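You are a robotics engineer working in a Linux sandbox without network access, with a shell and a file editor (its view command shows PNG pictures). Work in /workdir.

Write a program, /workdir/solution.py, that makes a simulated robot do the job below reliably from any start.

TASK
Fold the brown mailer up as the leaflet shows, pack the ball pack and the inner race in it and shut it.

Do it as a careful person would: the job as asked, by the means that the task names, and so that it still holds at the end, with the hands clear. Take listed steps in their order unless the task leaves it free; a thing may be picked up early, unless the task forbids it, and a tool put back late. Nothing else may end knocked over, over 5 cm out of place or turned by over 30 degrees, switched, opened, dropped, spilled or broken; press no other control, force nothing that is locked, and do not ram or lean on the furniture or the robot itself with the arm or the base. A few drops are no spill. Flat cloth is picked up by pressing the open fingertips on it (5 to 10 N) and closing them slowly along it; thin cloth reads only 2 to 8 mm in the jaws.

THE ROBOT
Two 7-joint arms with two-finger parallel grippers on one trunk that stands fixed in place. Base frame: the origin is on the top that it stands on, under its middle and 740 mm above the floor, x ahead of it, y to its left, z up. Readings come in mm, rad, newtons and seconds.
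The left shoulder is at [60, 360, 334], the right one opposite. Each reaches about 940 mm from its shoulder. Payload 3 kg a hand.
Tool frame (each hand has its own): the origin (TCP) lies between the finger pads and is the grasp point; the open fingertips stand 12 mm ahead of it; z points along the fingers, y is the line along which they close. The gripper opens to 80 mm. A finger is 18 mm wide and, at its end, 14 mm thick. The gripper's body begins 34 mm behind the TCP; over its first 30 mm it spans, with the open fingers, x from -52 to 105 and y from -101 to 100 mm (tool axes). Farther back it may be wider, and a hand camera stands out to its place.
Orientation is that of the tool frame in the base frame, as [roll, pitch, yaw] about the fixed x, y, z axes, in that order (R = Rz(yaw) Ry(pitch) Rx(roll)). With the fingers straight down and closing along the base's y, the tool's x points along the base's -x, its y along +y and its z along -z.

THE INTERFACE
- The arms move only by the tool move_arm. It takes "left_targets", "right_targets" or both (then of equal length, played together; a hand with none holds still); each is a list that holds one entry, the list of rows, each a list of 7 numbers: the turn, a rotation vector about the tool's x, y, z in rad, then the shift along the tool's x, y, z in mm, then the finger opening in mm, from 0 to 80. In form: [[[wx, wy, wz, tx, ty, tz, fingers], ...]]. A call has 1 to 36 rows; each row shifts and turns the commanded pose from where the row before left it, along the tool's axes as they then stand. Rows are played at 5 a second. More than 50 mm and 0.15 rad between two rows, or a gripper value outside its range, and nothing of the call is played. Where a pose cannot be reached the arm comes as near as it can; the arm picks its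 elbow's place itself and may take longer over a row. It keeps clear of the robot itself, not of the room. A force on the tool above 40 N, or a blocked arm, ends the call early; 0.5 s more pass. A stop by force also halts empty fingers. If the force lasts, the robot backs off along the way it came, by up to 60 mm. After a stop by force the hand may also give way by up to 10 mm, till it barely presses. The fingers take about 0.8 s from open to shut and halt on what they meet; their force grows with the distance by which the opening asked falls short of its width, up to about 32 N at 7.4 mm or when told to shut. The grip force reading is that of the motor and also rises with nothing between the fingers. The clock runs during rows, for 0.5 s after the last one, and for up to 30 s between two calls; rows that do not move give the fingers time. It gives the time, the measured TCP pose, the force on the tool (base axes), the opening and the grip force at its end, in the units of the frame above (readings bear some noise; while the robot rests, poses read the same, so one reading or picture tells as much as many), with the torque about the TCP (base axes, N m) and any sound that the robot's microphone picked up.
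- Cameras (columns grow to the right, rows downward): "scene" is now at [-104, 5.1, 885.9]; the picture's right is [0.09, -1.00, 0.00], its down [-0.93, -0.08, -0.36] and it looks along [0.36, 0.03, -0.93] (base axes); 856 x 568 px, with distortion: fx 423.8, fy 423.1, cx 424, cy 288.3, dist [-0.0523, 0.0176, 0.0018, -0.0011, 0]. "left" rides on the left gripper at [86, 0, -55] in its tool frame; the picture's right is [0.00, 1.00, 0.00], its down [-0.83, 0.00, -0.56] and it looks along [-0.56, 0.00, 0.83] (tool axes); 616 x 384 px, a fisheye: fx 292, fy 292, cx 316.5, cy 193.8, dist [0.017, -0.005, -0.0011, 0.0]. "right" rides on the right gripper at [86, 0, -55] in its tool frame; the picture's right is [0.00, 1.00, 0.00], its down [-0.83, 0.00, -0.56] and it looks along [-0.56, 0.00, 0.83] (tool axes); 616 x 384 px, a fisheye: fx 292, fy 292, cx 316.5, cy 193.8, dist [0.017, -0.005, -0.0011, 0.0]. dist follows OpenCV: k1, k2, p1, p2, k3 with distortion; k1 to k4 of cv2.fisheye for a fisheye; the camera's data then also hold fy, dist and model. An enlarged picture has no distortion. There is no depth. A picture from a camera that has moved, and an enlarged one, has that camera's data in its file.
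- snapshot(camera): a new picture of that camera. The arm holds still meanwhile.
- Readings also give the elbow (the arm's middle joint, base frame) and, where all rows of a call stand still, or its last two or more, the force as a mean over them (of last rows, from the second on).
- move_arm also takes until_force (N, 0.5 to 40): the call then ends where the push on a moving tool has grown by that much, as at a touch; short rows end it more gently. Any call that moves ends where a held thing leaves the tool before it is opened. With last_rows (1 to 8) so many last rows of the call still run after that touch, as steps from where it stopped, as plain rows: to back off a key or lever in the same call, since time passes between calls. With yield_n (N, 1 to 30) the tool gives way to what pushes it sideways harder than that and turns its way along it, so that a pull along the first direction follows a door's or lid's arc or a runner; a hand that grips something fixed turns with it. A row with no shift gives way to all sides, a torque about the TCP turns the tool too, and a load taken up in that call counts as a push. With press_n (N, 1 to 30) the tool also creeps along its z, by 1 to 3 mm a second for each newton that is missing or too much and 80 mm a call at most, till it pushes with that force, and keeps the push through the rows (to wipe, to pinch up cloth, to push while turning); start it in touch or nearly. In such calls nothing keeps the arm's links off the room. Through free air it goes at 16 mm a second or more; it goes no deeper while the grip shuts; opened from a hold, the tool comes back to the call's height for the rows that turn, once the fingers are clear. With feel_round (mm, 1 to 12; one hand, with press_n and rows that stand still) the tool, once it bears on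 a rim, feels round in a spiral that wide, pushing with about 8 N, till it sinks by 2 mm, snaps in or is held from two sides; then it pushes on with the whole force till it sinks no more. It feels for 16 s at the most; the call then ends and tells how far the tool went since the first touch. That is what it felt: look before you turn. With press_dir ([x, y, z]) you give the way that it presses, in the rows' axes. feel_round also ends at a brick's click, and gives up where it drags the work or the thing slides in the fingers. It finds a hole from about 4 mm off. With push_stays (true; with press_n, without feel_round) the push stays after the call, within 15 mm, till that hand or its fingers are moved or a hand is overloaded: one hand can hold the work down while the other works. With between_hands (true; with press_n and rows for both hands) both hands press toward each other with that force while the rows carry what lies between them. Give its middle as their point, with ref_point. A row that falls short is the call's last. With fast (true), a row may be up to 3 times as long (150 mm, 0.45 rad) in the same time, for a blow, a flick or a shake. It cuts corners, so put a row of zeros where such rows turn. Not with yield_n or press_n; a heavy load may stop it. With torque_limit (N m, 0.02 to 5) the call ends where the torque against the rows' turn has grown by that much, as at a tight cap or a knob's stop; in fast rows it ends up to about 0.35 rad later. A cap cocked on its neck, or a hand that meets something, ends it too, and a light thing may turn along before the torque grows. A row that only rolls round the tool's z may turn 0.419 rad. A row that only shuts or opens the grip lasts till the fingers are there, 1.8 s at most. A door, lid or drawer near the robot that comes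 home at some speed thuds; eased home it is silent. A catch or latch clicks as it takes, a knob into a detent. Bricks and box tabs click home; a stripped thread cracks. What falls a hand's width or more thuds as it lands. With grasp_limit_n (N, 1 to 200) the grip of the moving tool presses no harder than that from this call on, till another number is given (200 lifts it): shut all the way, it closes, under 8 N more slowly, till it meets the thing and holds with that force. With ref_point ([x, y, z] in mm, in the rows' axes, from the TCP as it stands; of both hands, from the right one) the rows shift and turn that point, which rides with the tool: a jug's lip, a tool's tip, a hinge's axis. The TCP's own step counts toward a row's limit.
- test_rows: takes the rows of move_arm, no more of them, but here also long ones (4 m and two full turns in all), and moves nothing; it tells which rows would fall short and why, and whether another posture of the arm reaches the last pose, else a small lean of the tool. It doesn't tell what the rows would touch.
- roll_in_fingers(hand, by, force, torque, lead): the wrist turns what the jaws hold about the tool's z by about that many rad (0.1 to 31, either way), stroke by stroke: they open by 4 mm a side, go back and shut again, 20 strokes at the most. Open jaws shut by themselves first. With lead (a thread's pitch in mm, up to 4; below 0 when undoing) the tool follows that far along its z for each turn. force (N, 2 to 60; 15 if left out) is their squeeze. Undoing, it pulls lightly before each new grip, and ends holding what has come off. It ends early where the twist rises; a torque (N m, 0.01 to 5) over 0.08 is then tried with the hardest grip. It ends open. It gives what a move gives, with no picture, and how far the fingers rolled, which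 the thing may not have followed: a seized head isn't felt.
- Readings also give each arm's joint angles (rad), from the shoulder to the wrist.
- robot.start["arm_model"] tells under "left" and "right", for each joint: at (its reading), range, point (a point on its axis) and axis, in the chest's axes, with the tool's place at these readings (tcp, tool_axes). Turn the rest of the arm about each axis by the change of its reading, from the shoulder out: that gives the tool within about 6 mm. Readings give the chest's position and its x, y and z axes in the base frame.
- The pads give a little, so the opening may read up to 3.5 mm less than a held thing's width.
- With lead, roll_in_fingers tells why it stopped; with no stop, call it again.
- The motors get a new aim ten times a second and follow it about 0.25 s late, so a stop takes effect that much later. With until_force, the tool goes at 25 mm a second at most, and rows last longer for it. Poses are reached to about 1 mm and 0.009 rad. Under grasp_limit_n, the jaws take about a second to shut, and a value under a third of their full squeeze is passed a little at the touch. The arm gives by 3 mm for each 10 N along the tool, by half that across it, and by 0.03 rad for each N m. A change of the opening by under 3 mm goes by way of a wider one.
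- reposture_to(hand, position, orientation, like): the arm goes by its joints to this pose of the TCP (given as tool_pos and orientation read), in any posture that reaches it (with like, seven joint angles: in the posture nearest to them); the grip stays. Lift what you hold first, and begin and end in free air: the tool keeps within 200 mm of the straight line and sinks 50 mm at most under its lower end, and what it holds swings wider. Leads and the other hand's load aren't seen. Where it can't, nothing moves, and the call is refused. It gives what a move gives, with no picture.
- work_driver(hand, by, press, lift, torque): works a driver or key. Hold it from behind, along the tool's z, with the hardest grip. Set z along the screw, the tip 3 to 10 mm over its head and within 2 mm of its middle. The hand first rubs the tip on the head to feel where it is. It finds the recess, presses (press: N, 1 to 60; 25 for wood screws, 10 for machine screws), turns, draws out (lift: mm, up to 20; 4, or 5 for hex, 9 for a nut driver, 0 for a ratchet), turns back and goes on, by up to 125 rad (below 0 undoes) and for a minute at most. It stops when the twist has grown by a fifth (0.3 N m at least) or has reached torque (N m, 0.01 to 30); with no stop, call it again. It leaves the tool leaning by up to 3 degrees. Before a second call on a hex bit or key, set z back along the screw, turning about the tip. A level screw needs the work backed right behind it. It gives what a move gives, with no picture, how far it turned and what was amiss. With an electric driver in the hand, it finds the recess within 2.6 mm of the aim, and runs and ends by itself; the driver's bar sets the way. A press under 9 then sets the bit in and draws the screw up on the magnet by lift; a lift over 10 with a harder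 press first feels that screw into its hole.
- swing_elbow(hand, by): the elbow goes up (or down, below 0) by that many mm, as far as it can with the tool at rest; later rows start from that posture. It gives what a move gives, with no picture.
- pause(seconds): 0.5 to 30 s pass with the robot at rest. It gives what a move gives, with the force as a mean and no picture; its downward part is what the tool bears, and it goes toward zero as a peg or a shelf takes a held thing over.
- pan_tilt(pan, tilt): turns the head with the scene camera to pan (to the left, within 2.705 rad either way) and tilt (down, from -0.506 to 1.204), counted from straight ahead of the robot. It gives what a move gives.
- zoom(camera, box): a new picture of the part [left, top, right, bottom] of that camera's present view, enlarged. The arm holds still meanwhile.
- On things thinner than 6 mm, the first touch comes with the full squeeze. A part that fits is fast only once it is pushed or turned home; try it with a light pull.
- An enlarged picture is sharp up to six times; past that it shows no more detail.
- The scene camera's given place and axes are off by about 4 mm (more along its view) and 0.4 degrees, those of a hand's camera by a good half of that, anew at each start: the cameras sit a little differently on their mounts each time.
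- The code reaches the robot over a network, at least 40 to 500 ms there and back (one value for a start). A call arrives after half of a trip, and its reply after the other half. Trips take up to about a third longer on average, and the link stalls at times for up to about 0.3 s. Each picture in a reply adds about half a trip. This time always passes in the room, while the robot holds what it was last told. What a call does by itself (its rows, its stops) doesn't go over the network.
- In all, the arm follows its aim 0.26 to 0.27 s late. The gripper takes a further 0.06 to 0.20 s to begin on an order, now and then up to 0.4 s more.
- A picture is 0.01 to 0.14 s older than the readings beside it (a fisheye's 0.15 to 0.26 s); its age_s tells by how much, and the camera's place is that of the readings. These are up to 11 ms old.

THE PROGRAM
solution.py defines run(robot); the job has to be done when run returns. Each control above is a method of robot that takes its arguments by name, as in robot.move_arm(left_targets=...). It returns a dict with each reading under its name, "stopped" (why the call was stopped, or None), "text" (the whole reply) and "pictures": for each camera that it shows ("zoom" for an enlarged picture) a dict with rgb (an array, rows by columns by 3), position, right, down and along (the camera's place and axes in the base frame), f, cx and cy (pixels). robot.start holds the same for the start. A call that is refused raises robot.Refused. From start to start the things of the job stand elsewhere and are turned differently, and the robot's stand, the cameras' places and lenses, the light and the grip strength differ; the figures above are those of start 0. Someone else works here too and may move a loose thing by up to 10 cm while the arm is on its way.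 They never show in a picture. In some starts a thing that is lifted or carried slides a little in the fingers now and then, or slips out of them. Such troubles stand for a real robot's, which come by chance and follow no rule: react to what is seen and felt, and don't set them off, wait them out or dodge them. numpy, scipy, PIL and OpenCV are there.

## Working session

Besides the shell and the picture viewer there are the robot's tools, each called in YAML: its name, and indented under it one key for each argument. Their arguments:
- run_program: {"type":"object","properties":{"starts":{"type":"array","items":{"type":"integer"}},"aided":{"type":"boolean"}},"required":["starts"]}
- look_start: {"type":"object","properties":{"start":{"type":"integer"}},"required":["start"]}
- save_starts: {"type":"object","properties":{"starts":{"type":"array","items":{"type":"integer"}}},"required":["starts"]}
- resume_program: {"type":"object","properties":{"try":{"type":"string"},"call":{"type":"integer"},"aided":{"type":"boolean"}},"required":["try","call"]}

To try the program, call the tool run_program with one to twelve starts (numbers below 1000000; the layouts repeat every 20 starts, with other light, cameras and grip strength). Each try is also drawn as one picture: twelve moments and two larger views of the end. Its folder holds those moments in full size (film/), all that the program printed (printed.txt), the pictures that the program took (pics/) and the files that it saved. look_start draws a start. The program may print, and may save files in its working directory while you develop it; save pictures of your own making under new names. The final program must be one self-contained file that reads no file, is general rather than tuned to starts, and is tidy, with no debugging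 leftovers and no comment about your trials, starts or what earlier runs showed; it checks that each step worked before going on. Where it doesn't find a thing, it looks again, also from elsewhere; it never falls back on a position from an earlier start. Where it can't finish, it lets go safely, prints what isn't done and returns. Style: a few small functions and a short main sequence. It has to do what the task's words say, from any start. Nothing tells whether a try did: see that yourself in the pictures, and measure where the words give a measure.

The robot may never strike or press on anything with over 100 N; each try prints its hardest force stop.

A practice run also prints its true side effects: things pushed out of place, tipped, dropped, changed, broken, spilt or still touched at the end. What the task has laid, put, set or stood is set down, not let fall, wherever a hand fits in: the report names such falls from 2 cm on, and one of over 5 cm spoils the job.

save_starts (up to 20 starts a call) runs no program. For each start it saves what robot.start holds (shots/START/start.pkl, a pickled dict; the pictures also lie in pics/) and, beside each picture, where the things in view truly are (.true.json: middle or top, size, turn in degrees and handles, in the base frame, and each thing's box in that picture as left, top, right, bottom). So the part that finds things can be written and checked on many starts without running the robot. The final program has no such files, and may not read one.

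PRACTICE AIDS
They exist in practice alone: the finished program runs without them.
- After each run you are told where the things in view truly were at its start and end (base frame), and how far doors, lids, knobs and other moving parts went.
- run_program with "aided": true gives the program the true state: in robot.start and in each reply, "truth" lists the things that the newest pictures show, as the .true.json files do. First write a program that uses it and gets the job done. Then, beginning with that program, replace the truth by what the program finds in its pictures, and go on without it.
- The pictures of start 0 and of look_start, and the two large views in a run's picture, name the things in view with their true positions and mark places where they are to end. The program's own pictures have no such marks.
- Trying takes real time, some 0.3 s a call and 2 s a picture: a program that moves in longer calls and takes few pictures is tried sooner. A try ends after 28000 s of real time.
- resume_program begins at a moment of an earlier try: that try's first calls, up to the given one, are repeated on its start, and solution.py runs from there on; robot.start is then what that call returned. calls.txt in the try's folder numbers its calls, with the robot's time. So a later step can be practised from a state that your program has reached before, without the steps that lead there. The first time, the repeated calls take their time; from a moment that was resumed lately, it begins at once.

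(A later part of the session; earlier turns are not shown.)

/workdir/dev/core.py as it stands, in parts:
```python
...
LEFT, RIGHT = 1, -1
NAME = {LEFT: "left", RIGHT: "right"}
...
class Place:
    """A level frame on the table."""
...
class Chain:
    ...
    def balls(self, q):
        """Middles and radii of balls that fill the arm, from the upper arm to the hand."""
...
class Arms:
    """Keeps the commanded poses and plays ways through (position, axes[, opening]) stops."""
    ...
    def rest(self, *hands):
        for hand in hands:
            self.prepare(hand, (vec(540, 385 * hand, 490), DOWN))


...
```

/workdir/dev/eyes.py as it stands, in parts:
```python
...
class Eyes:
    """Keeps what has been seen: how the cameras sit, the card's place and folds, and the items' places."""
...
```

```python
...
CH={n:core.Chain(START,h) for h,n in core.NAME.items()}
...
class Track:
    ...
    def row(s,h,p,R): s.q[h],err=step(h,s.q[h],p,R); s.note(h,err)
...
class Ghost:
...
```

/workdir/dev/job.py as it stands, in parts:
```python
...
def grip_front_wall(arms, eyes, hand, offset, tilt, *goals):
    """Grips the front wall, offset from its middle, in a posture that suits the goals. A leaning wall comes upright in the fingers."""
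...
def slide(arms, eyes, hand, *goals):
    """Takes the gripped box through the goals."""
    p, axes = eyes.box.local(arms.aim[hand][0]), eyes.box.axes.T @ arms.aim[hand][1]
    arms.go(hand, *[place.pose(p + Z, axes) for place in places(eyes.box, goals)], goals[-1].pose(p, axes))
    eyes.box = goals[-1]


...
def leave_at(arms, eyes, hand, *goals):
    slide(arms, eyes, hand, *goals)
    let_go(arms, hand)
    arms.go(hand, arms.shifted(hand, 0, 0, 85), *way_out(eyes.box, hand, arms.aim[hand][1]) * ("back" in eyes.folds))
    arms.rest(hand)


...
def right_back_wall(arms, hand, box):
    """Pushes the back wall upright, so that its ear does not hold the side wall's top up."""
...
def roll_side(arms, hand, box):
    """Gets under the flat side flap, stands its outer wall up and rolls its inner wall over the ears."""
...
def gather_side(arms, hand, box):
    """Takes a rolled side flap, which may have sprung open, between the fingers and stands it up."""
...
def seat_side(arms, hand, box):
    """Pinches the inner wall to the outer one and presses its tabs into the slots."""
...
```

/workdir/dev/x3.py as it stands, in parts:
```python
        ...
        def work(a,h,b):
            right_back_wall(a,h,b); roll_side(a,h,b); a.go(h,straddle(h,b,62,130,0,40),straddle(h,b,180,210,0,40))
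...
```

```bash
cd /workdir/dev
grep " Q " ../runs/057_start45/log.txt | cut -c1-200; OMP_NUM_THREADS=1 python g21.py; cat ghost.py
```

```text
  Q ==  350 1
  Q [420.  49.  40.] 0.6 [0.11, 0.74, 0.27, 2.05, 0.9, 1.27, 0.42] [0.78, 0.45, 0.59, 2.56, 1.67, -0.28, -1.48] gap 158 15 13 cell 114
  Q [420.  49.  40.] 0.6 [0.1, 0.75, 0.27, 2.05, 0.9, 1.27, 0.42] [0.78, 0.45, 0.59, 2.56, 1.67, -0.28, -1.48] gap 159 15 13 cell 113
  Q [509. 157. 150.] 0.7 [-0.05, 0.59, 0.17, 1.91, 0.74, 1.6, 0.52] [0.78, 0.45, 0.59, 2.56, 1.67, -0.28, -1.48] gap 253 3 5 cell 62
  Q [405. 222. -12.] 0.6 [0.03, 0.58, 0.07, 2.42, 1.04, 0.91, -1.38] [0.78, 0.45, 0.59, 2.56, 1.67, -0.28, -1.48] gap 242 3 5 cell 73
  Q [365. 146. 123.] 0.9 [0.29, -0.06, 0.33, 2.82, 0.2, 0.38, -0.06] [0.78, 0.45, 0.59, 2.56, 1.67, -0.28, -1.48] gap 96 13 11 cell 112
  Q [342. 103.  76.] 3.3 [2.58, -0.39, -2.05, 2.7, -0.95, 0.43, 0.92] [0.78, 0.45, 0.59, 2.56, 1.67, -0.28, -1.48] gap 49 13 11 cell 52
  Q [347. 117. 162.] 1.2 [1.8, -0.42, -1.21, 2.75, -0.71, 0.68, 0.68] [0.78, 0.45, 0.59, 2.56, 1.66, -0.28, -1.47] gap 65 13 10 cell -8
== 350 64 chosen [ 0.22 -0.18  0.68  2.3   0.29  0.87 -0.85] 9.51955297231735
[ 1.27 -0.15 -0.35] {'cell': 33, 'mast': -13, 'elbow': 50, 'stops': 1} station [ 1.98  0.41 -0.56  2.63  1.61  0.15 -1.21] wrist y [ -3.  33. -47. -57. -51.]
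[ 1.08 -0.14 -0.16] {'cell': 39, 'mast': 16, 'elbow': 53, 'stops': 2} station [ 1.59  0.36 -0.19  2.63  1.55  0.01 -1.22] wrist y [ -6.  34. -46. -57. -51.]
[ 0.88 -0.14  0.03] {'cell': 49, 'mast': 29, 'elbow': 58, 'stops': 4} station [ 1.25  0.35  0.13  2.64  1.45 -0.1  -1.16] wrist y [-11.  30. -51. -59. -51.]
[ 0.69 -0.14  0.23] {'cell': 53, 'mast': 29, 'elbow': 56, 'stops': 6} station [ 0.92  0.43  0.45  2.51  1.89 -0.23 -1.68] wrist y [  1.  60.  -7. -36. -51.]
[ 0.49 -0.15  0.42] {'mast': 29, 'leaflet': 57, 'elbow': 48, 'twist': 28, 'stops': -101} station [ 1.    0.43  0.33  2.43  2.21 -0.22 -2.02] wrist y [  2.  64.  17. -22. -51.]
[ 0.3  -0.17  0.61] {'cell': 58, 'mast': 24, 'leaflet': 49, 'stops': 9} station [ 0.46  0.59  0.9   2.57  1.55 -0.47 -1.45] wrist y [-15.  49. -26. -46. -51.]
[ 0.11 -0.2   0.79] {'mast': 17, 'leaflet': 39, 'stops': 11} station [ 1.12  0.35  0.25  2.67  1.32 -0.14 -1.05] wrist y [-19.  21. -60. -64. -51.]
== 350 25 chosen [ 1.01  0.01 -0.03  2.07 -0.1   1.22 -0.55] 33.62157864754116
[ 1.38  0.01 -0.4 ] {'mast': 34, 'elbow': 43, 'stops': 47} station [ 1.42  0.37 -0.25  2.51  0.24  0.46 -0.13] wrist y [-24.  21. -26.  10.  55.]
[ 1.18  0.01 -0.2 ] {'mast': 34, 'elbow': 50, 'stops': 47} station [ 1.24  0.36 -0.1   2.52  0.1   0.45 -0.03] wrist y [-35.  11. -30.   9.  55.]
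[0.98 0.01 0.  ] {'mast': 33, 'elbow': 57, 'stops': 47} station [ 1.06  0.35  0.06  2.52 -0.03  0.45  0.06] wrist y [-47.   1. -33.   8.  55.]
[0.78 0.01 0.2 ] {'mast': 32, 'stops': 47} station [ 0.88  0.36  0.21  2.51 -0.17  0.45  0.16] wrist y [-59.  -8. -35.   8.  55.]
[0.58 0.01 0.4 ] {'mast': 31, 'stops': 47} station [ 0.71  0.38  0.36  2.51 -0.31  0.47  0.26] wrist y [-71. -17. -36.   8.  55.]
[0.38 0.01 0.6 ] {'mast': 28, 'stops': 47} station [ 0.55  0.41  0.5   2.5  -0.44  0.49  0.36] wrist y [-83. -25. -37.   8.  55.]
[0.18 0.01 0.8 ] {'mast': 14, 'stops': 47} station [ 0.4   0.46  0.62  2.49 -0.57  0.53  0.45] wrist y [-95. -32. -36.   9.  55.]
== 350 8 chosen [ 0.76 -0.14  0.16  2.3   0.17  0.85 -0.76] 24.356652175822592
[ 1.3  -0.15 -0.38] {'cell': 36, 'mast': 17, 'elbow': 37, 'stops': 31} station [ 1.57  0.41 -0.24  2.55  1.12  0.05 -0.84] wrist y [  8.  49. -29. -23.  -2.]
[ 1.11 -0.14 -0.19] {'cell': 40, 'mast': 20, 'elbow': 39, 'stops': 31} station [ 1.48  0.4  -0.16  2.57  1.02  0.02 -0.76] wrist y [  1.  42. -35. -26.  -2.]
[ 0.91 -0.14  0.01] {'cell': 45, 'mast': 22, 'elbow': 42, 'stops': 32} station [ 1.41  0.39 -0.1   2.59  0.91 -0.   -0.68] wrist y [ -6.  33. -42. -29.  -2.]
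[ 0.72 -0.14  0.2 ] {'cell': 54, 'mast': 24, 'elbow': 45, 'stops': 32} station [ 1.32  0.38 -0.04  2.61  0.73 -0.03 -0.54] wrist y [-18.  17. -52. -34.  -2.]
[ 0.52 -0.15  0.39] {'mast': 22, 'leaflet': 54, 'elbow': 48, 'stops': 32} station [ 1.24  0.37 -0.01  2.64  0.49 -0.05 -0.34] wrist y [-35.  -5. -64. -39.  -2.]
[ 0.33 -0.16  0.58] {'mast': 0, 'leaflet': 26, 'elbow': 50, 'stops': 31} station [ 1.19  0.37 -0.01  2.66  0.24 -0.06 -0.14] wrist y [-52. -26. -74. -43.  -2.]
[ 0.14 -0.19  0.76] {'mast': -16, 'leaflet': 14, 'elbow': 50, 'twist': 39, 'stops': 31} station [ 1.16  0.36 -0.02  2.67  0.06 -0.06  0.  ] wrist y [-65. -41. -79. -44.  -2.]
== 400 64 chosen [ 0.01 -0.1   0.84  2.22  0.25  0.88 -0.87] 18.752959426823075
[ 1.24 -0.08 -0.37] {'cell': 48, 'mast': 35, 'elbow': 39, 'stops': 11} station [ 1.63  0.39 -0.37  2.59  1.44  0.1  -1.21] wrist y [ -3.  34. -46. -57. -51.]
[ 1.04 -0.07 -0.18] {'cell': 55, 'mast': 57, 'elbow': 46, 'stops': 12} station [ 1.41  0.37 -0.16  2.6   1.35  0.02 -1.16] wrist y [-10.  30. -51. -59. -51.]
[ 0.84 -0.07  0.02] {'elbow': 51, 'stops': 13} station [ 1.25  0.36 -0.01  2.62  1.24 -0.03 -1.09] wrist y [-17.  23. -57. -62. -51.]
[ 0.64 -0.07  0.22] {'elbow': 54, 'stops': 14} station [ 1.18  0.35  0.06  2.63  1.17 -0.05 -1.03] wrist y [-21.  18. -62. -65. -51.]
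[ 0.44 -0.08  0.41] {'elbow': 55, 'stops': 16} station [ 1.15  0.35  0.08  2.64  1.14 -0.06 -1.  ] wrist y [-23.  16. -65. -66. -51.]
[ 0.24 -0.08  0.61] {'mast': 51, 'leaflet': 57, 'elbow': 59, 'stops': 17} station [ 1.08  0.35  0.14  2.66  1.02 -0.08 -0.9 ] wrist y [-31.   7. -73. -70. -51.]
[ 0.05 -0.1   0.8 ] {'mast': 39, 'leaflet': 49, 'stops': 18} station [ 1.01  0.34  0.17  2.7   0.82 -0.1  -0.74] wrist y [-44. -10. -86. -76. -51.]
== 400 25 chosen [ 0.82  0.07  0.1   1.99 -0.12  1.23 -0.6 ] 45.0
[ 1.32  0.08 -0.4 ] {'mast': 59, 'elbow': 32, 'stops': 55} station [ 1.34  0.41 -0.27  2.43  0.23  0.5  -0.21] wrist y [-17.  30. -22.  11.  55.]
[ 1.12  0.07 -0.2 ] {'elbow': 41, 'stops': 55} station [ 1.17  0.4  -0.12  2.44  0.09  0.49 -0.12] wrist y [-30.  20. -27.  10.  55.]
[ 0.92  0.07 -0.  ] {'elbow': 50, 'stops': 55} station [ 0.99  0.39  0.03  2.44 -0.05  0.49 -0.02] wrist y [-42.   9. -30.   9.  55.]
[0.73 0.07 0.2 ] {'stops': 55} station [ 0.82  0.4   0.18  2.44 -0.18  0.49  0.08] wrist y [-56.  -0. -33.   8.  55.]
[0.53 0.08 0.4 ] {'mast': 57, 'stops': 55} station [ 0.65  0.42  0.33  2.43 -0.31  0.51  0.17] wrist y [-69.  -9. -35.   8.  55.]
[0.33 0.08 0.6 ] {'mast': 53, 'stops': 55} station [ 0.5   0.45  0.46  2.42 -0.44  0.53  0.26] wrist y [-81. -18. -36.   8.  55.]
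[0.14 0.1  0.8 ] {'mast': 47, 'stops': 55} station [ 0.36  0.49  0.59  2.41 -0.56  0.57  0.35] wrist y [-94. -25. -37.   8.  55.]
== 400 8 chosen [ 0.58 -0.07  0.28  2.22  0.18  0.87 -0.82] 41.12540315181522
[ 1.26 -0.08 -0.39] {'cell': 51, 'mast': 42, 'elbow': 26, 'stops': 41} station [ 1.47  0.44 -0.27  2.49  1.04  0.1  -0.87] wrist y [ 10.  53. -26. -22.  -2.]
[ 1.06 -0.07 -0.19] {'cell': 57, 'mast': 51, 'elbow': 31, 'stops': 41} station [ 1.37  0.42 -0.18  2.51  0.92  0.06 -0.78] wrist y [  2.  44. -33. -25.  -2.]
[ 0.86 -0.07  0.  ] {'elbow': 36, 'stops': 41} station [ 1.27  0.41 -0.1   2.53  0.78  0.03 -0.68] wrist y [ -8.  33. -42. -29.  -2.]
[ 0.66 -0.07  0.2 ] {'elbow': 40, 'stops': 41} station [ 1.18  0.4  -0.04  2.56  0.59  0.01 -0.53] wrist y [-22.  17. -52. -34.  -2.]
[ 0.46 -0.08  0.4 ] {'mast': 53, 'elbow': 45, 'stops': 41} station [ 1.09  0.4   0.    2.58  0.35 -0.01 -0.34] wrist y [-39.  -4. -64. -39.  -2.]
[ 0.26 -0.08  0.59] {'mast': 18, 'leaflet': 37, 'elbow': 49, 'stops': 40} station [ 1.02  0.39  0.02  2.59  0.09 -0.02 -0.14] wrist y [-58. -26. -74. -43.  -2.]
[ 0.06 -0.1   0.79] {'mast': 0, 'leaflet': 24, 'elbow': 52, 'twist': 57, 'stops': 39} station [ 0.95  0.39  0.04  2.59 -0.15 -0.02  0.06] wrist y [-76. -47. -81. -45.  -2.]
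"""kinematic dry run: min-norm arm tracking, clearances, choice of postures"""
from kin import *
from post import family
import traceback
def step(h,q,p,R):
    for i in range(8):
        F=frames(h,q); e=np.r_[(p-F[-1][:3,3])/300,Rot.from_matrix(R@F[-1][:3,:3].T).as_rotvec()]
        if abs(e).max()<1e-3: break
        J=jac(h,F); q=q+J.T@np.linalg.solve(J@J.T+1e-4*np.eye(6),e)
    return q,abs(e).max()*300
def spheres(h,q):
    F=frames(h,q); o=[T[:3,3] for T in F]; S=[]
    seg=lambda a,b,r,n:[(*(a+(b-a)*t),r) for t in np.linspace(0,1,n)]
    S+=seg(o[1],o[2],65,4)[1:]+[(*(o[3]+s*35*F[3][:3,2]),65) for s in(-1,1)]
    k=o[4]-384*F[4][:3,2]; S+=seg(k,o[4]-200*F[4][:3,2],60,3)+seg(o[4]-200*F[4][:3,2]+70*F[4][:3,1],o[4]+70*F[4][:3,1],48,4)+[(*o[4],55)]
    S+=seg(o[6]-35*F[6][:3,2],o[6]+90*F[6][:3,2],48,3); T=F[-1]
    S+=[(*(T@[x,y,z,1])[:3],r) for x,y,z,r in[(0,-78,-62,28),(0,78,-62,28),(0,-30,-65,30),(0,30,-65,30),(94,0,-66,24),(-35,0,-63,22),(0,0,-8,18)]]
    return A(S)
def clear(h,q):
    S=spheres(h,q); P,r=S[:,:3],S[:,3]; c={}
    c['wall']=(535-abs(P[:,1])-r).min(); c['mast']=(np.hypot(P[:,0],P[:,1])-55-r).min(); c['leaflet']=np.maximum(P[:,0]+96-r,P[:,2]-r-400).min()
    c['table']=np.maximum(P[:-7,2]-r[:-7],P[:-7,0]-r[:-7]-412).min()
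    for b in HANDS:
        d=P[5:]-BASE[b]; d[:,2]-=np.clip(d[:,2],0,333); c['base'+b[0]]=(np.linalg.norm(d,axis=1)-r[5:]-85).min()
    m=np.minimum(q-LO,HI-q); c['q%d'%(m.argmin()+1)]=m.min()*150-10
    return c
def apart(qs):
    a,b=spheres('left',qs['left']),spheres('right',qs['right']); return (np.linalg.norm(a[:,None,:3]-b[:,:3],axis=2)-a[:,None,3]-b[:,3]).min()
START=pickle.load(open('/workdir/shots/0/start.pkl','rb'))
import core
EDGE=400
CH={n:core.Chain(START,h) for h,n in core.NAME.items()}
def where():
    st=[x for x in traceback.extract_stack() if x.filename.endswith('job.py')]; return '/'.join('%s:%d'%(x.name[:10],x.lineno) for x in st[-3:])
class Track:
    lim=15; was={}; quiet=False
    def __init__(s): s.q={h:A(START[h+'_joint angles']) for h in HANDS}; s.bad={}; s.worst={}
    def note(s,h,err=0):
        o='left' if h=='right' else 'right'; c={k:v.min() for k,v in CH[h].gaps(s.q[h][None],(*CH[o].balls(s.q[o][None]),EDGE)).items()}; c['err']=100-err*50
        for k,v in c.items():
            if v<s.lim: s.bad[h[0]+' '+k]=min(s.bad.get(h[0]+' '+k,99),round(v))
    def row(s,h,p,R): s.q[h],err=step(h,s.q[h],p,R); s.note(h,err)
    def joint_way(s,h,p,R,like):
        q0=s.q[h]; q1,err=step(h,A(like),p,R); P0=fk(h,q0)[0]; out=[]; dev=0
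        for t in np.linspace(0,1,15)[1:]:
            s.q[h]=q0+(q1-q0)*t; s.note(h,err); out.append(fk(h,s.q[h])); dev=max(dev,np.linalg.norm(out[-1][0]-P0-(p-P0)*t))
        if dev>70: s.bad['astray']=round(dev)
        return out
    def fill(s,r):
        for k,v in s.bad.items():
            if k!='astray' and v<s.worst.get(k,(99,))[0]: s.worst[k]=(v,where().split('/')[-1])
        bad=s.bad; s.bad={k:v for k,v in bad.items() if v<s.was.get(k,99)-4}; s.was=bad
        if s.bad and not s.quiet: print('  [arm]',where(),s.bad,{h[0]:s.q[h].round(1).tolist() for h in HANDS if any(k[0]==h[0] for k in s.bad)})
        s.bad={}
        r.update({h+'_joint angles':s.q[h] for h in HANDS}); r['arm_model']=START['arm_model']; r['chest position']=START['chest position']; return r
class Ghost:
    thick=3
    class Refused(Exception): pass
    def __init__(s):
        s.T=Track(); s.cmd={h:fk(h,s.T.q[h]) for h in HANDS}; s.gap={h:80 for h in HANDS}; s.start=s.reply()
    def reply(s,why=None):
        r={'stopped':why,'text':'','pictures':{},'time':0}
        for h in HANDS: r.update({h+'_tool_pos':s.cmd[h][0],h+'_orientation':Rot.from_matrix(s.cmd[h][1]).as_euler('xyz'),h+'_force':np.zeros(3),h+'_wrist_torque':np.zeros(3),h+'_finger_gap':max(s.gap[h],s.thick)})
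        return s.T.fill(r)
    def move_arm(s,left_targets=None,right_targets=None,until_force=None,**kw):
        rows={h:t[0] for h,t in (('left',left_targets),('right',right_targets)) if t}; n=len(next(iter(rows.values())))
        for k in range(n//2 if until_force else n):
            for h in rows:
                r=A(rows[h][k]); p,R=s.cmd[h]; s.cmd[h]=(p+R@r[3:6],R@Rot.from_rotvec(r[:3]).as_matrix()); s.gap[h]=r[6]; s.T.row(h,*s.cmd[h])
        return s.reply('as much as was asked' if until_force else None)
    def reposture_to(s,hand,position,orientation,like=None):
        s.cmd[hand]=(A(position),Rot.from_euler('xyz',orientation).as_matrix()); s.T.joint_way(hand,*s.cmd[hand],like); return s.reply()
    def snapshot(s,camera): return s.reply()
    def test_rows(s,**kw): return {'text':'every row is in reach'}
    def pause(s,seconds): return s.reply()
```

```bash
cd /workdir/dev; cat > g22.py <<'E'
from main import *
import main, job, ghost, sys, itertools
from ghost import Ghost,Track,CH
np.set_printoptions(precision=2,suppress=True,linewidth=220)
Track.quiet=True
def trial(edge,hand,heading,y,offset,tilt,work,back=None,start=(6,0,0)):
    ghost.EDGE=edge
    G=Ghost(); arms=Arms(G); arms.edge=edge; arms.rest(LEFT,RIGHT); eyes=Eyes(arms); G.T.worst={}; Track.lim=45
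    eyes.folds={'front':53,'back':90}; eyes.seen={'front':48 if offset>8 else 88}; eyes.box=Place(min(edge-52,335)+start[0],start[1],start[2])
    back=back or 8+85*np.sin(np.radians(heading))
    station,home=Place(edge-back,y*hand,-heading*hand),Place(min(edge-52,335),0,0)
    rec={'w':999,'a':999}; row=G.T.row
    def row2(h,p,R):
        row(h,p,R)
        (m,ra),(mo,ro)=[CH[k].balls(G.T.q[k][None]) for k in('left','right')]
        d=np.linalg.norm(m[0][:,None]-mo[0],axis=2)-ra[:,None]-ro
        rec['w']=min(rec['w'],d[4:10,4:10].min()); rec['a']=min(rec['a'],d.min())
    G.T.row=row2
    grip_front_wall(arms,eyes,-hand,offset,tilt,station,home); slide(arms,eyes,-hand,station); qs=G.T.q[NAME[-hand]].copy()
    work(arms,hand,station); arms.rest(hand); leave_at(arms,eyes,-hand,home)
    return 'wrist %.0f any %.0f'%(rec['w'],rec['a']),qs,{k:v[0] for k,v in G.T.worst.items() if v[0]<22}
def lock(a,h,b): right_back_wall(a,h,b); roll_side(a,h,b); seat_side(a,h,b)
if __name__=='__main__':
    c=Arms(Ghost()).chain[LEFT]; print(c.low,c.high)
    edge=int(sys.argv[1])
    for heading,y,tilt in itertools.product((28,38,48),(0,15,40),(-10,-3)):
        try: print(edge,heading,y,tilt,*trial(edge,LEFT,heading,y,64,tilt,lock),flush=True)
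        except Failed as e: print(edge,heading,y,tilt,e)
E
(OMP_NUM_THREADS=1 python g22.py 350 > /tmp/a.txt &  OMP_NUM_THREADS=1 python g22.py 400 > /tmp/b.txt; wait); cat /tmp/a.txt /tmp/b.txt
```

```text
[-2.86 -1.73 -2.86  0.1  -2.86 -0.58 -3.65] [2.86 1.73 2.86 3.04 2.86 3.12 2.08]
350 28 0 -10 wrist 81 any 25 [ 0.63  0.45  0.71  2.66  1.44 -0.32 -1.27] {'r stops': 11}
350 28 0 -3 wrist 54 any 18 [ 1.16  0.26 -0.02  2.81  0.09  0.01 -0.04] {'r stops': 11, 'l arm': 18, 'r arm': 18}
350 28 15 -10 wrist 65 any 25 [ 0.68  0.48  0.69  2.57  1.61 -0.33 -1.44] {'r stops': 10}
350 28 15 -3 wrist 54 any 18 [ 1.18  0.28 -0.03  2.77  0.09  0.04 -0.01] {'r stops': 11, 'l arm': 18, 'r arm': 18}
350 28 40 -10 wrist 81 any 25 [ 1.35  0.36  0.03  2.64  1.12 -0.07 -0.83] {'r mast': 8, 'r stops': 12}
350 28 40 -3 wrist 54 any 18 [ 1.2   0.31 -0.03  2.71  0.04  0.08  0.05] {'r stops': 11, 'l arm': 18, 'r arm': 18}
350 38 0 -10 wrist 32 any 25 [ 1.17  0.42  0.23  2.46  2.15 -0.21 -1.7 ] {'r mast': 17, 'r stops': 6}
350 38 0 -3 wrist 54 any 18 [ 1.28  0.27 -0.07  2.79  0.11  0.03  0.19] {'r stops': 11, 'l arm': 18, 'r arm': 18}
350 38 15 -10 wrist 36 any 25 [ 1.07  0.45  0.35  2.43  2.06 -0.26 -1.62] {'r mast': 13, 'r stops': 6}
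350 38 15 -3 wrist 54 any 18 [ 1.3   0.29 -0.08  2.75  0.1   0.05  0.21] {'r mast': 17, 'r stops': 11, 'l arm': 18, 'r arm': 18}
350 38 40 -10 wrist 42 any 25 [ 0.83  0.55  0.62  2.38  1.88 -0.4  -1.49] {'r mast': 9, 'r stops': 11}
350 38 40 -3 wrist 54 any 18 [ 1.26  0.32 -0.05  2.68 -0.01  0.09  0.32] {'r mast': 15, 'r stops': 12, 'l arm': 18, 'r arm': 18}
350 48 0 -10 wrist 29 any 25 [ 1.25  0.46  0.19  2.38  2.29 -0.26 -1.64] {'r mast': 9, 'r stops': 6}
350 48 0 -3 wrist 47 any 18 [ 1.36  0.28 -0.11  2.76  0.08  0.05  0.44] {'r mast': 10, 'r stops': 12, 'l arm': 18, 'r arm': 18}
350 48 15 -10 wrist 31 any 25 [ 1.17  0.49  0.28  2.34  2.22 -0.31 -1.58] {'r mast': 6, 'r stops': 6}
350 48 15 -3 wrist 47 any 18 [ 1.35  0.3  -0.1   2.72  0.03  0.08  0.49] {'r mast': 7, 'r stops': 12, 'l arm': 18, 'r arm': 18}
350 48 40 -10 wrist 33 any 25 [ 1.03  0.56  0.46  2.28  2.1  -0.4  -1.49] {'r mast': 3, 'r stops': 6}
350 48 40 -3 wrist 48 any 18 [ 1.28  0.33 -0.04  2.65 -0.11  0.12  0.62] {'r mast': 7, 'r stops': 12, 'l arm': 18, 'r arm': 18}
[-2.86 -1.73 -2.86  0.1  -2.86 -0.58 -3.65] [2.86 1.73 2.86 3.04 2.86 3.12 2.08]
400 28 0 -10 wrist 81 any 25 [ 0.89  0.34  0.27  2.73  0.83 -0.14 -0.77] {'r stops': 19}
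400 28 0 -3 wrist 54 any 18 [ 1.12  0.3  -0.06  2.73  0.29  0.06 -0.3 ] {'r stops': 19, 'l arm': 18, 'r arm': 18}
400 28 15 -10 wrist 81 any 25 [ 1.    0.35  0.18  2.7   0.79 -0.1  -0.71] {'r stops': 19}
400 28 15 -3 wrist 54 any 18 [ 1.16  0.31 -0.08  2.7   0.28  0.09 -0.27] {'r stops': 19, 'l arm': 18, 'r arm': 18}
400 28 40 -10 wrist 77 any 25 [ 1.15  0.37  0.05  2.64  0.76 -0.05 -0.64] {'r stops': 19}
400 28 40 -3 wrist 54 any 18 [ 1.2   0.34 -0.1   2.63  0.26  0.12 -0.23] {'r stops': 19, 'l arm': 18, 'r arm': 18}
400 38 0 -10 wrist 75 any 25 [ 1.18  0.35  0.09  2.69  1.01 -0.11 -0.66] {'r stops': 18}
400 38 0 -3 wrist 47 any 18 [ 1.27  0.3  -0.13  2.72  0.35  0.08 -0.11] {'r stops': 19, 'l arm': 18, 'r arm': 18}
400 38 15 -10 wrist 75 any 25 [ 1.31  0.36 -0.03  2.65  1.   -0.07 -0.62] {'r stops': 18}
400 38 15 -3 wrist 47 any 18 [ 1.29  0.32 -0.14  2.68  0.33  0.1  -0.08] {'r stops': 19, 'l arm': 18, 'r arm': 18}
400 38 40 -10 wrist 74 any 25 [ 1.38  0.38 -0.11  2.62  0.76 -0.03 -0.39] {'r mast': 21, 'r stops': 19}
400 38 40 -3 wrist 46 any 18 [ 1.33  0.35 -0.16  2.61  0.31  0.14 -0.03] {'r stops': 19, 'l arm': 18, 'r arm': 18}
400 48 0 -10 wrist 66 any 25 [ 1.52  0.37 -0.17  2.66  1.05 -0.05 -0.43] {'r mast': 10, 'r stops': 18}
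400 48 0 -3 wrist 38 any 18 [ 1.27  0.31 -0.12  2.7   0.18  0.08  0.24] {'r stops': 20, 'l arm': 18, 'r arm': 18}
400 48 15 -10 wrist 66 any 25 [ 1.54  0.38 -0.2   2.65  0.88 -0.03 -0.26] {'r mast': 5, 'r stops': 19}
400 48 15 -3 wrist 38 any 18 [ 1.26  0.33 -0.11  2.66  0.13  0.11  0.3 ] {'r stops': 20, 'l arm': 18, 'r arm': 18}
400 48 40 -10 wrist 65 any 25 [ 1.57  0.4  -0.25  2.61  0.68 -0.   -0.07] {'r mast': 0, 'r stops': 17}
400 48 40 -3 wrist 37 any 18 [ 1.24  0.36 -0.08  2.59  0.04  0.14  0.39] {'r stops': 20, 'l arm': 18, 'r arm': 18}
```

```bash
cd /workdir/dev; cat > g23.py <<'E'
from g22 import *
edge=int(sys.argv[1]); hand=int(sys.argv[2])
for y,tilt in itertools.product((15,35,55,75),(-10,)):
  for start in (6,0,0),(0,10,5),(10,-10,-5),(-5,0,0):
    try: print(edge,hand,y,tilt,start,*trial(edge,hand,28,y,64,tilt,lock,start=start),flush=True)
    except Failed as e: print(edge,y,tilt,e)
E
(OMP_NUM_THREADS=1 python g23.py 350 1 > /tmp/a.txt &  OMP_NUM_THREADS=1 python g23.py 350 -1 > /tmp/b.txt; wait); cat /tmp/a.txt /tmp/b.txt
```

```text
350 1 15 -10 (6, 0, 0) wrist 65 any 25 [ 0.68  0.48  0.69  2.57  1.61 -0.33 -1.44] {'r stops': 10}
350 1 15 -10 (0, 10, 5) wrist 66 any 25 [ 0.65  0.49  0.71  2.57  1.6  -0.34 -1.44] {'r stops': 12}
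350 1 15 -10 (10, -10, -5) wrist 62 any 25 [ 0.78  0.45  0.59  2.56  1.66 -0.28 -1.47] {'r stops': 9}
350 1 15 -10 (-5, 0, 0) wrist 65 any 25 [ 0.69  0.47  0.67  2.57  1.62 -0.32 -1.45] {'r mast': 15, 'r stops': 9}
350 1 35 -10 (6, 0, 0) wrist 39 any 25 [ 0.73  0.52  0.65  2.45  1.8  -0.35 -1.64] {'r stops': 10}
350 1 35 -10 (0, 10, 5) wrist 81 any 25 [ 1.35  0.36  0.04  2.64  1.21 -0.07 -0.91] {'r mast': 12, 'r stops': 12}
350 1 35 -10 (10, -10, -5) wrist 28 any 25 [ 0.83  0.49  0.55  2.42  1.93 -0.31 -1.75] {'r mast': 15, 'r stops': 4}
350 1 35 -10 (-5, 0, 0) wrist 81 any 25 [ 1.35  0.36  0.03  2.64  1.21 -0.07 -0.91] {'r mast': 13, 'r stops': 10}
350 1 55 -10 (6, 0, 0) wrist 81 any 25 [ 1.39  0.37 -0.02  2.63  0.96 -0.05 -0.67] {'r mast': 2, 'r stops': 13}
350 1 55 -10 (0, 10, 5) wrist 81 any 25 [ 1.52  0.38 -0.12  2.6   1.14 -0.01 -0.82] {'r mast': 0, 'r stops': 7}
350 1 55 -10 (10, -10, -5) wrist 81 any 25 [ 1.48  0.38 -0.09  2.61  1.09 -0.02 -0.78] {'r mast': 1, 'r stops': 10}
350 1 55 -10 (-5, 0, 0) wrist 81 any 25 [ 1.42  0.37 -0.04  2.63  1.01 -0.04 -0.71] {'r mast': 2, 'r stops': 12}
350 1 75 -10 (6, 0, 0) wrist 81 any 25 [ 1.5   0.39 -0.12  2.59  0.9  -0.01 -0.6 ] {'r mast': -4, 'r stops': 13, 'l cell': 3, 'l stops': 19, 'l leaflet': 19}
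350 1 75 -10 (0, 10, 5) wrist 81 any 25 [ 1.5   0.39 -0.12  2.59  0.91 -0.01 -0.6 ] {'r mast': -5, 'r stops': 14, 'l cell': 3, 'l stops': 19, 'l leaflet': 19}
350 1 75 -10 (10, -10, -5) wrist 81 any 25 [ 1.49  0.39 -0.12  2.59  0.89 -0.01 -0.59] {'r mast': -4, 'r stops': 12, 'l cell': 3, 'l stops': 19, 'l leaflet': 19}
350 1 75 -10 (-5, 0, 0) wrist 81 any 25 [ 1.52  0.4  -0.14  2.58  0.94 -0.   -0.62] {'r mast': -5, 'r stops': 12, 'l cell': 3, 'l stops': 19, 'l leaflet': 19}
350 -1 15 -10 (6, 0, 0) wrist 67 any 25 [ 1.05  0.35  0.3   2.71  1.09 -0.16 -0.85] {'l stops': 13}
350 -1 15 -10 (0, 10, 5) wrist 67 any 25 [ 1.06  0.35  0.3   2.7   1.14 -0.16 -0.89] {'l stops': 10}
350 -1 15 -10 (10, -10, -5) wrist 67 any 25 [ 1.05  0.34  0.3   2.72  1.04 -0.16 -0.8 ] {'l stops': 16}
350 -1 15 -10 (-5, 0, 0) wrist 67 any 25 [ 1.06  0.35  0.3   2.69  1.2  -0.16 -0.95] {'l stops': 12}
350 -1 35 -10 (6, 0, 0) wrist 60 any 25 [ 1.26  0.35  0.11  2.67  1.04 -0.1  -0.77] {'l stops': 13}
350 -1 35 -10 (0, 10, 5) wrist 60 any 25 [ 1.28  0.35  0.09  2.66  1.09 -0.09 -0.82] {'l stops': 10}
350 -1 35 -10 (10, -10, -5) wrist 60 any 25 [ 1.24  0.35  0.12  2.68  0.99 -0.1  -0.73] {'l stops': 16}
350 -1 35 -10 (-5, 0, 0) wrist 60 any 25 [ 1.29  0.36  0.08  2.66  1.12 -0.09 -0.84] {'l stops': 12}
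350 -1 55 -10 (6, 0, 0) wrist 54 any 25 [ 1.4   0.37 -0.03  2.63  0.97 -0.05 -0.68] {'l stops': 13, 'r post': 20}
350 -1 55 -10 (0, 10, 5) wrist 54 any 25 [ 1.41  0.37 -0.03  2.63  0.99 -0.05 -0.7 ] {'l stops': 11, 'r post': 20}
350 -1 55 -10 (10, -10, -5) wrist 54 any 25 [ 1.37  0.37 -0.01  2.64  0.92 -0.06 -0.64] {'l stops': 16, 'r post': 20}
350 -1 55 -10 (-5, 0, 0) wrist 54 any 25 [ 1.42  0.37 -0.04  2.63  1.01 -0.04 -0.71] {'l stops': 12, 'r post': 20}
350 -1 75 -10 (6, 0, 0) wrist 48 any 25 [ 1.5   0.39 -0.12  2.59  0.9  -0.01 -0.6 ] {'l stops': 13, 'r cell': 3, 'r post': 5, 'r stops': 19}
350 -1 75 -10 (0, 10, 5) wrist 48 any 25 [ 1.51  0.39 -0.13  2.59  0.92 -0.   -0.61] {'l stops': 11, 'r cell': 3, 'r post': 5, 'r stops': 19}
350 -1 75 -10 (10, -10, -5) wrist 48 any 25 [ 1.47  0.39 -0.1   2.6   0.86 -0.01 -0.56] {'l stops': 16, 'r cell': 3, 'r post': 5, 'r stops': 19}
350 -1 75 -10 (-5, 0, 0) wrist 48 any 25 [ 1.52  0.4  -0.14  2.58  0.94 -0.   -0.62] {'l stops': 12, 'l mast': 21, 'r cell': 3, 'r post': 5, 'r stops': 19}
```

```bash
cd /workdir/dev; sed -i 's/itertools.product((15,35,55,75),(-10,))/itertools.product((-30,-15,0),(-10,))/' g23.py
(OMP_NUM_THREADS=1 python g23.py 350 1 > /tmp/a.txt &  OMP_NUM_THREADS=1 python g23.py 350 -1 > /tmp/b.txt; wait); cat /tmp/a.txt /tmp/b.txt;(OMP_NUM_THREADS=1 python g23.py 400 1 > /tmp/a.txt &  OMP_NUM_THREADS=1 python g23.py 400 -1 > /tmp/b.txt; wait); cat /tmp/a.txt /tmp/b.txt
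```

```text
350 1 -30 -10 (6, 0, 0) wrist 81 any 25 [ 0.38  0.49  0.91  2.77  1.25 -0.42 -1.15] {'r stops': 11}
350 1 -30 -10 (0, 10, 5) wrist 81 any 25 [ 0.36  0.51  0.92  2.77  1.26 -0.44 -1.17] {'r stops': 12}
350 1 -30 -10 (10, -10, -5) wrist 81 any 25 [ 0.38  0.49  0.9   2.78  1.24 -0.42 -1.15] {'r stops': 9}
350 1 -30 -10 (-5, 0, 0) wrist 81 any 25 [ 0.35  0.52  0.93  2.77  1.27 -0.45 -1.18] {'r mast': 15, 'r stops': 9}
350 1 -15 -10 (6, 0, 0) wrist 81 any 25 [ 0.49  0.47  0.83  2.72  1.33 -0.38 -1.2 ] {'r stops': 11}
350 1 -15 -10 (0, 10, 5) wrist 81 any 25 [ 0.47  0.48  0.85  2.72  1.33 -0.39 -1.21] {'r stops': 12}
350 1 -15 -10 (10, -10, -5) wrist 81 any 25 [ 0.49  0.47  0.83  2.72  1.32 -0.38 -1.19] {'r stops': 9}
350 1 -15 -10 (-5, 0, 0) wrist 81 any 25 [ 0.45  0.5   0.87  2.71  1.34 -0.41 -1.23] {'r mast': 15, 'r stops': 9}
350 1 0 -10 (6, 0, 0) wrist 81 any 25 [ 0.63  0.45  0.71  2.66  1.44 -0.32 -1.27] {'r stops': 11}
350 1 0 -10 (0, 10, 5) wrist 81 any 25 [ 0.62  0.46  0.73  2.65  1.44 -0.33 -1.28] {'r stops': 12}
350 1 0 -10 (10, -10, -5) wrist 81 any 25 [ 0.65  0.44  0.7   2.66  1.43 -0.32 -1.26] {'r stops': 9}
350 1 0 -10 (-5, 0, 0) wrist 81 any 25 [ 0.56  0.48  0.78  2.65  1.45 -0.36 -1.3 ] {'r mast': 15, 'r stops': 9}
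350 -1 -30 -10 (6, 0, 0) wrist 81 any 25 [ 0.59  0.37  0.68  2.84  0.98 -0.31 -0.85] {'l stops': 13}
350 -1 -30 -10 (0, 10, 5) wrist 81 any 25 [ 0.58  0.38  0.7   2.84  1.01 -0.31 -0.88] {'l stops': 10}
350 -1 -30 -10 (10, -10, -5) wrist 81 any 25 [ 0.56  0.39  0.72  2.83  1.04 -0.32 -0.91] {'l stops': 15}
350 -1 -30 -10 (-5, 0, 0) wrist 81 any 25 [ 0.55  0.39  0.73  2.83  1.05 -0.32 -0.92] {'l stops': 12}
350 -1 -15 -10 (6, 0, 0) wrist 78 any 25 [ 0.72  0.36  0.59  2.8   1.04 -0.27 -0.87] {'l stops': 13}
350 -1 -15 -10 (0, 10, 5) wrist 78 any 25 [ 0.7   0.37  0.61  2.79  1.07 -0.27 -0.9 ] {'l stops': 10}
350 -1 -15 -10 (10, -10, -5) wrist 78 any 25 [ 0.72  0.36  0.59  2.8   1.04 -0.27 -0.87] {'l stops': 16}
350 -1 -15 -10 (-5, 0, 0) wrist 78 any 25 [ 0.68  0.38  0.63  2.78  1.12 -0.28 -0.95] {'l stops': 12}
350 -1 0 -10 (6, 0, 0) wrist 73 any 25 [ 0.87  0.35  0.46  2.75  1.08 -0.22 -0.88] {'l stops': 13}
350 -1 0 -10 (0, 10, 5) wrist 73 any 25 [ 0.86  0.36  0.48  2.74  1.13 -0.22 -0.92] {'l stops': 10}
350 -1 0 -10 (10, -10, -5) wrist 73 any 25 [ 0.87  0.35  0.46  2.75  1.08 -0.22 -0.87] {'l stops': 16}
350 -1 0 -10 (-5, 0, 0) wrist 73 any 25 [ 0.85  0.36  0.49  2.73  1.18 -0.22 -0.97] {'l stops': 12}
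400 1 -30 -10 (6, 0, 0) wrist 81 any 25 [ 0.65  0.34  0.47  2.8   0.85 -0.2  -0.86] {'r stops': 18}
400 1 -30 -10 (0, 10, 5) wrist 81 any 25 [ 0.64  0.34  0.49  2.79  0.9  -0.2  -0.9 ] {'r stops': 20}
400 1 -30 -10 (10, -10, -5) wrist 81 any 25 [ 0.65  0.34  0.46  2.8   0.82 -0.2  -0.83] {'r stops': 17}
400 1 -30 -10 (-5, 0, 0) wrist 81 any 25 [ 0.63  0.35  0.51  2.77  0.98 -0.21 -0.96] {'r stops': 16}
400 1 -15 -10 (6, 0, 0) wrist 81 any 25 [ 0.77  0.34  0.37  2.76  0.85 -0.17 -0.82] {'r stops': 19}
400 1 -15 -10 (0, 10, 5) wrist 81 any 25 [ 0.77  0.34  0.38  2.75  0.92 -0.17 -0.88] {'r stops': 20}
400 1 -15 -10 (10, -10, -5) wrist 81 any 25 [ 0.77  0.34  0.37  2.76  0.85 -0.17 -0.82] {'r stops': 17}
400 1 -15 -10 (-5, 0, 0) wrist 81 any 25 [ 0.77  0.35  0.39  2.74  0.99 -0.17 -0.95] {'r stops': 16}
400 1 0 -10 (6, 0, 0) wrist 81 any 25 [ 0.89  0.34  0.27  2.73  0.83 -0.14 -0.77] {'r stops': 19}
400 1 0 -10 (0, 10, 5) wrist 81 any 25 [ 0.9   0.34  0.27  2.72  0.91 -0.13 -0.85] {'r stops': 20}
400 1 0 -10 (10, -10, -5) wrist 81 any 25 [ 0.89  0.34  0.27  2.73  0.82 -0.14 -0.76] {'r stops': 17}
400 1 0 -10 (-5, 0, 0) wrist 81 any 25 [ 0.92  0.35  0.27  2.7   0.99 -0.13 -0.91] {'r stops': 16}
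400 -1 -30 -10 (6, 0, 0) wrist 62 any 25 [ 0.67  0.33  0.43  2.82  0.72 -0.2  -0.74] {'l stops': 19}
400 -1 -30 -10 (0, 10, 5) wrist 62 any 25 [ 0.67  0.33  0.42  2.82  0.7  -0.2  -0.72] {'l stops': 16}
400 -1 -30 -10 (10, -10, -5) wrist 62 any 25 [ 0.67  0.33  0.43  2.82  0.72 -0.2  -0.74] {}
400 -1 -30 -10 (-5, 0, 0) wrist 62 any 25 [ 0.66  0.33  0.44  2.81  0.75 -0.2  -0.77] {'l stops': 17}
400 -1 -15 -10 (6, 0, 0) wrist 63 any 25 [ 0.78  0.33  0.34  2.78  0.71 -0.17 -0.7 ] {'l stops': 19}
400 -1 -15 -10 (0, 10, 5) wrist 63 any 25 [ 0.78  0.33  0.35  2.78  0.73 -0.17 -0.72] {'l stops': 16}
400 -1 -15 -10 (10, -10, -5) wrist 63 any 25 [ 0.78  0.33  0.34  2.78  0.72 -0.17 -0.71] {}
400 -1 -15 -10 (-5, 0, 0) wrist 63 any 25 [ 0.78  0.33  0.36  2.77  0.78 -0.17 -0.76] {'l stops': 17}
400 -1 0 -10 (6, 0, 0) wrist 63 any 25 [ 0.89  0.34  0.26  2.75  0.72 -0.14 -0.68] {'l stops': 19}
400 -1 0 -10 (0, 10, 5) wrist 63 any 25 [ 0.89  0.34  0.26  2.74  0.75 -0.14 -0.7 ] {'l stops': 16}
400 -1 0 -10 (10, -10, -5) wrist 63 any 25 [ 0.89  0.34  0.26  2.75  0.71 -0.14 -0.68] {}
400 -1 0 -10 (-5, 0, 0) wrist 63 any 25 [ 0.89  0.34  0.27  2.74  0.79 -0.14 -0.74] {'l stops': 17}
```

```bash
cd /workdir/dev; cat > g23.py <<'E'
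from g22 import *
hand=int(sys.argv[1])
for edge,y in (350,15),(350,-15),(400,15),(400,0),(450,15):
  for offset,tilt,work in (25,10,fold_ears),(64,-10,lock),(64,-10,lambda a,h,b:(right_back_wall(a,h,b),gather_side(a,h,b),seat_side(a,h,b))),(8,-10,fold_wing):
    try: print(edge,hand,y,offset,*trial(edge,hand,28,y,offset,tilt,work,back=48),flush=True)
    except Failed as e: print(edge,y,tilt,e)
E
(OMP_NUM_THREADS=1 python g23.py 1 > /tmp/a.txt &  OMP_NUM_THREADS=1 python g23.py -1 > /tmp/b.txt; wait); cat /tmp/a.txt /tmp/b.txt
```

```text
350 1 15 25 wrist 145 any 49 [ 1.09  0.36  0.03  2.52 -0.01  0.44  0.05] {'l cell': 20}
350 1 15 64 wrist 65 any 25 [ 0.68  0.48  0.69  2.57  1.61 -0.33 -1.44] {'r stops': 10}
350 1 15 64 wrist 38 any 25 [ 0.68  0.48  0.69  2.57  1.61 -0.33 -1.44] {'r stops': 10}
350 1 15 8 wrist 205 any 96 [ 1.33  0.38 -0.04  2.61  0.77 -0.03 -0.56] {}
350 1 -15 25 wrist 145 any 49 [ 1.06  0.32  0.03  2.6  -0.02  0.4   0.02] {}
350 1 -15 64 wrist 81 any 25 [ 0.49  0.47  0.83  2.72  1.33 -0.38 -1.2 ] {'r stops': 11}
350 1 -15 64 wrist 81 any 25 [ 0.49  0.47  0.83  2.72  1.33 -0.38 -1.2 ] {'r stops': 11}
350 1 -15 8 wrist 205 any 96 [ 1.28  0.36  0.03  2.63  1.09 -0.05 -0.88] {}
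400 1 15 25 wrist 145 any 49 [ 0.9   0.4   0.11  2.44 -0.12  0.49  0.03] {'l cell': 18}
400 1 15 64 wrist 81 any 25 [ 1.    0.35  0.18  2.7   0.79 -0.11 -0.71] {'r stops': 19}
400 1 15 64 wrist 71 any 25 [ 1.    0.35  0.18  2.7   0.79 -0.11 -0.71] {'r stops': 19}
400 1 15 8 wrist 205 any 96 [ 1.14  0.4  -0.01  2.57  0.5  -0.   -0.46] {}
400 1 0 25 wrist 145 any 49 [ 0.89  0.38  0.1   2.48 -0.12  0.46  0.02] {}
400 1 0 64 wrist 81 any 25 [ 0.89  0.34  0.27  2.73  0.83 -0.14 -0.77] {'r stops': 19}
400 1 0 64 wrist 71 any 25 [ 0.89  0.34  0.27  2.73  0.83 -0.14 -0.77] {'r stops': 19}
400 1 0 8 wrist 205 any 96 [ 1.18  0.39 -0.03  2.57  0.76 -0.   -0.69] {}
450 1 15 25 wrist 145 any 49 [ 0.85  0.44  0.08  2.34 -0.12  0.53 -0.05] {'l cell': 16}
450 1 15 64 wrist 75 any 25 [ 0.95  0.37  0.09  2.63  0.68 -0.04 -0.73] {'r stops': 19}
450 1 15 64 wrist 68 any 25 [ 0.95  0.37  0.09  2.63  0.68 -0.04 -0.73] {'r stops': 19}
450 1 15 8 wrist 204 any 96 [ 0.98  0.44  0.01  2.49  0.32  0.04 -0.41] {}
350 -1 15 25 wrist 146 any 49 [ 0.97  0.36  0.14  2.51 -0.1   0.45  0.12] {'r post': 19}
350 -1 15 64 wrist 67 any 25 [ 1.05  0.35  0.3   2.71  1.09 -0.16 -0.85] {'l stops': 13}
350 -1 15 64 wrist 37 any 25 [ 1.05  0.35  0.3   2.71  1.09 -0.16 -0.85] {'l stops': 13}
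350 -1 15 8 wrist 204 any 97 [ 1.23  0.37 -0.    2.64  0.46 -0.05 -0.32] {}
350 -1 -15 25 wrist 146 any 49 [ 0.94  0.32  0.13  2.6  -0.11  0.4   0.09] {}
350 -1 -15 64 wrist 78 any 25 [ 0.72  0.36  0.59  2.8   1.04 -0.27 -0.87] {'l stops': 13}
350 -1 -15 64 wrist 58 any 25 [ 0.72  0.36  0.59  2.8   1.04 -0.27 -0.87] {'l stops': 13}
350 -1 -15 8 wrist 204 any 97 [ 1.11  0.34  0.09  2.72  0.48 -0.11 -0.37] {}
400 -1 15 25 wrist 115 any 49 [ 0.9   0.4   0.11  2.44 -0.12  0.49  0.03] {'r post': 21}
400 -1 15 64 wrist 62 any 25 [ 0.98  0.34  0.18  2.71  0.69 -0.11 -0.63] {'l stops': 19}
400 -1 15 64 wrist 29 any 25 [ 0.98  0.34  0.18  2.71  0.69 -0.11 -0.63] {'l stops': 19}
400 -1 15 8 wrist 204 any 97 [ 1.14  0.4  -0.01  2.57  0.5  -0.   -0.46] {}
400 -1 0 25 wrist 146 any 49 [ 0.89  0.38  0.1   2.48 -0.12  0.46  0.02] {}
400 -1 0 64 wrist 63 any 25 [ 0.89  0.34  0.26  2.75  0.72 -0.14 -0.68] {'l stops': 19}
400 -1 0 64 wrist 29 any 25 [ 0.89  0.34  0.26  2.75  0.72 -0.14 -0.68] {'l stops': 19}
400 -1 0 8 wrist 204 any 97 [ 1.18  0.39 -0.03  2.57  0.76 -0.   -0.69] {}
450 -1 15 25 wrist 142 any 49 [ 0.85  0.44  0.08  2.34 -0.12  0.53 -0.05] {}
450 -1 15 64 wrist 42 any 25 [ 0.92  0.37  0.11  2.64  0.59 -0.05 -0.66] {'l stops': 19}
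450 -1 15 64 wrist 27 any 25 [ 0.92  0.37  0.11  2.64  0.59 -0.05 -0.66] {'l stops': 19}
450 -1 15 8 wrist 204 any 97 [ 0.98  0.44  0.01  2.49  0.32  0.04 -0.41] {}
```

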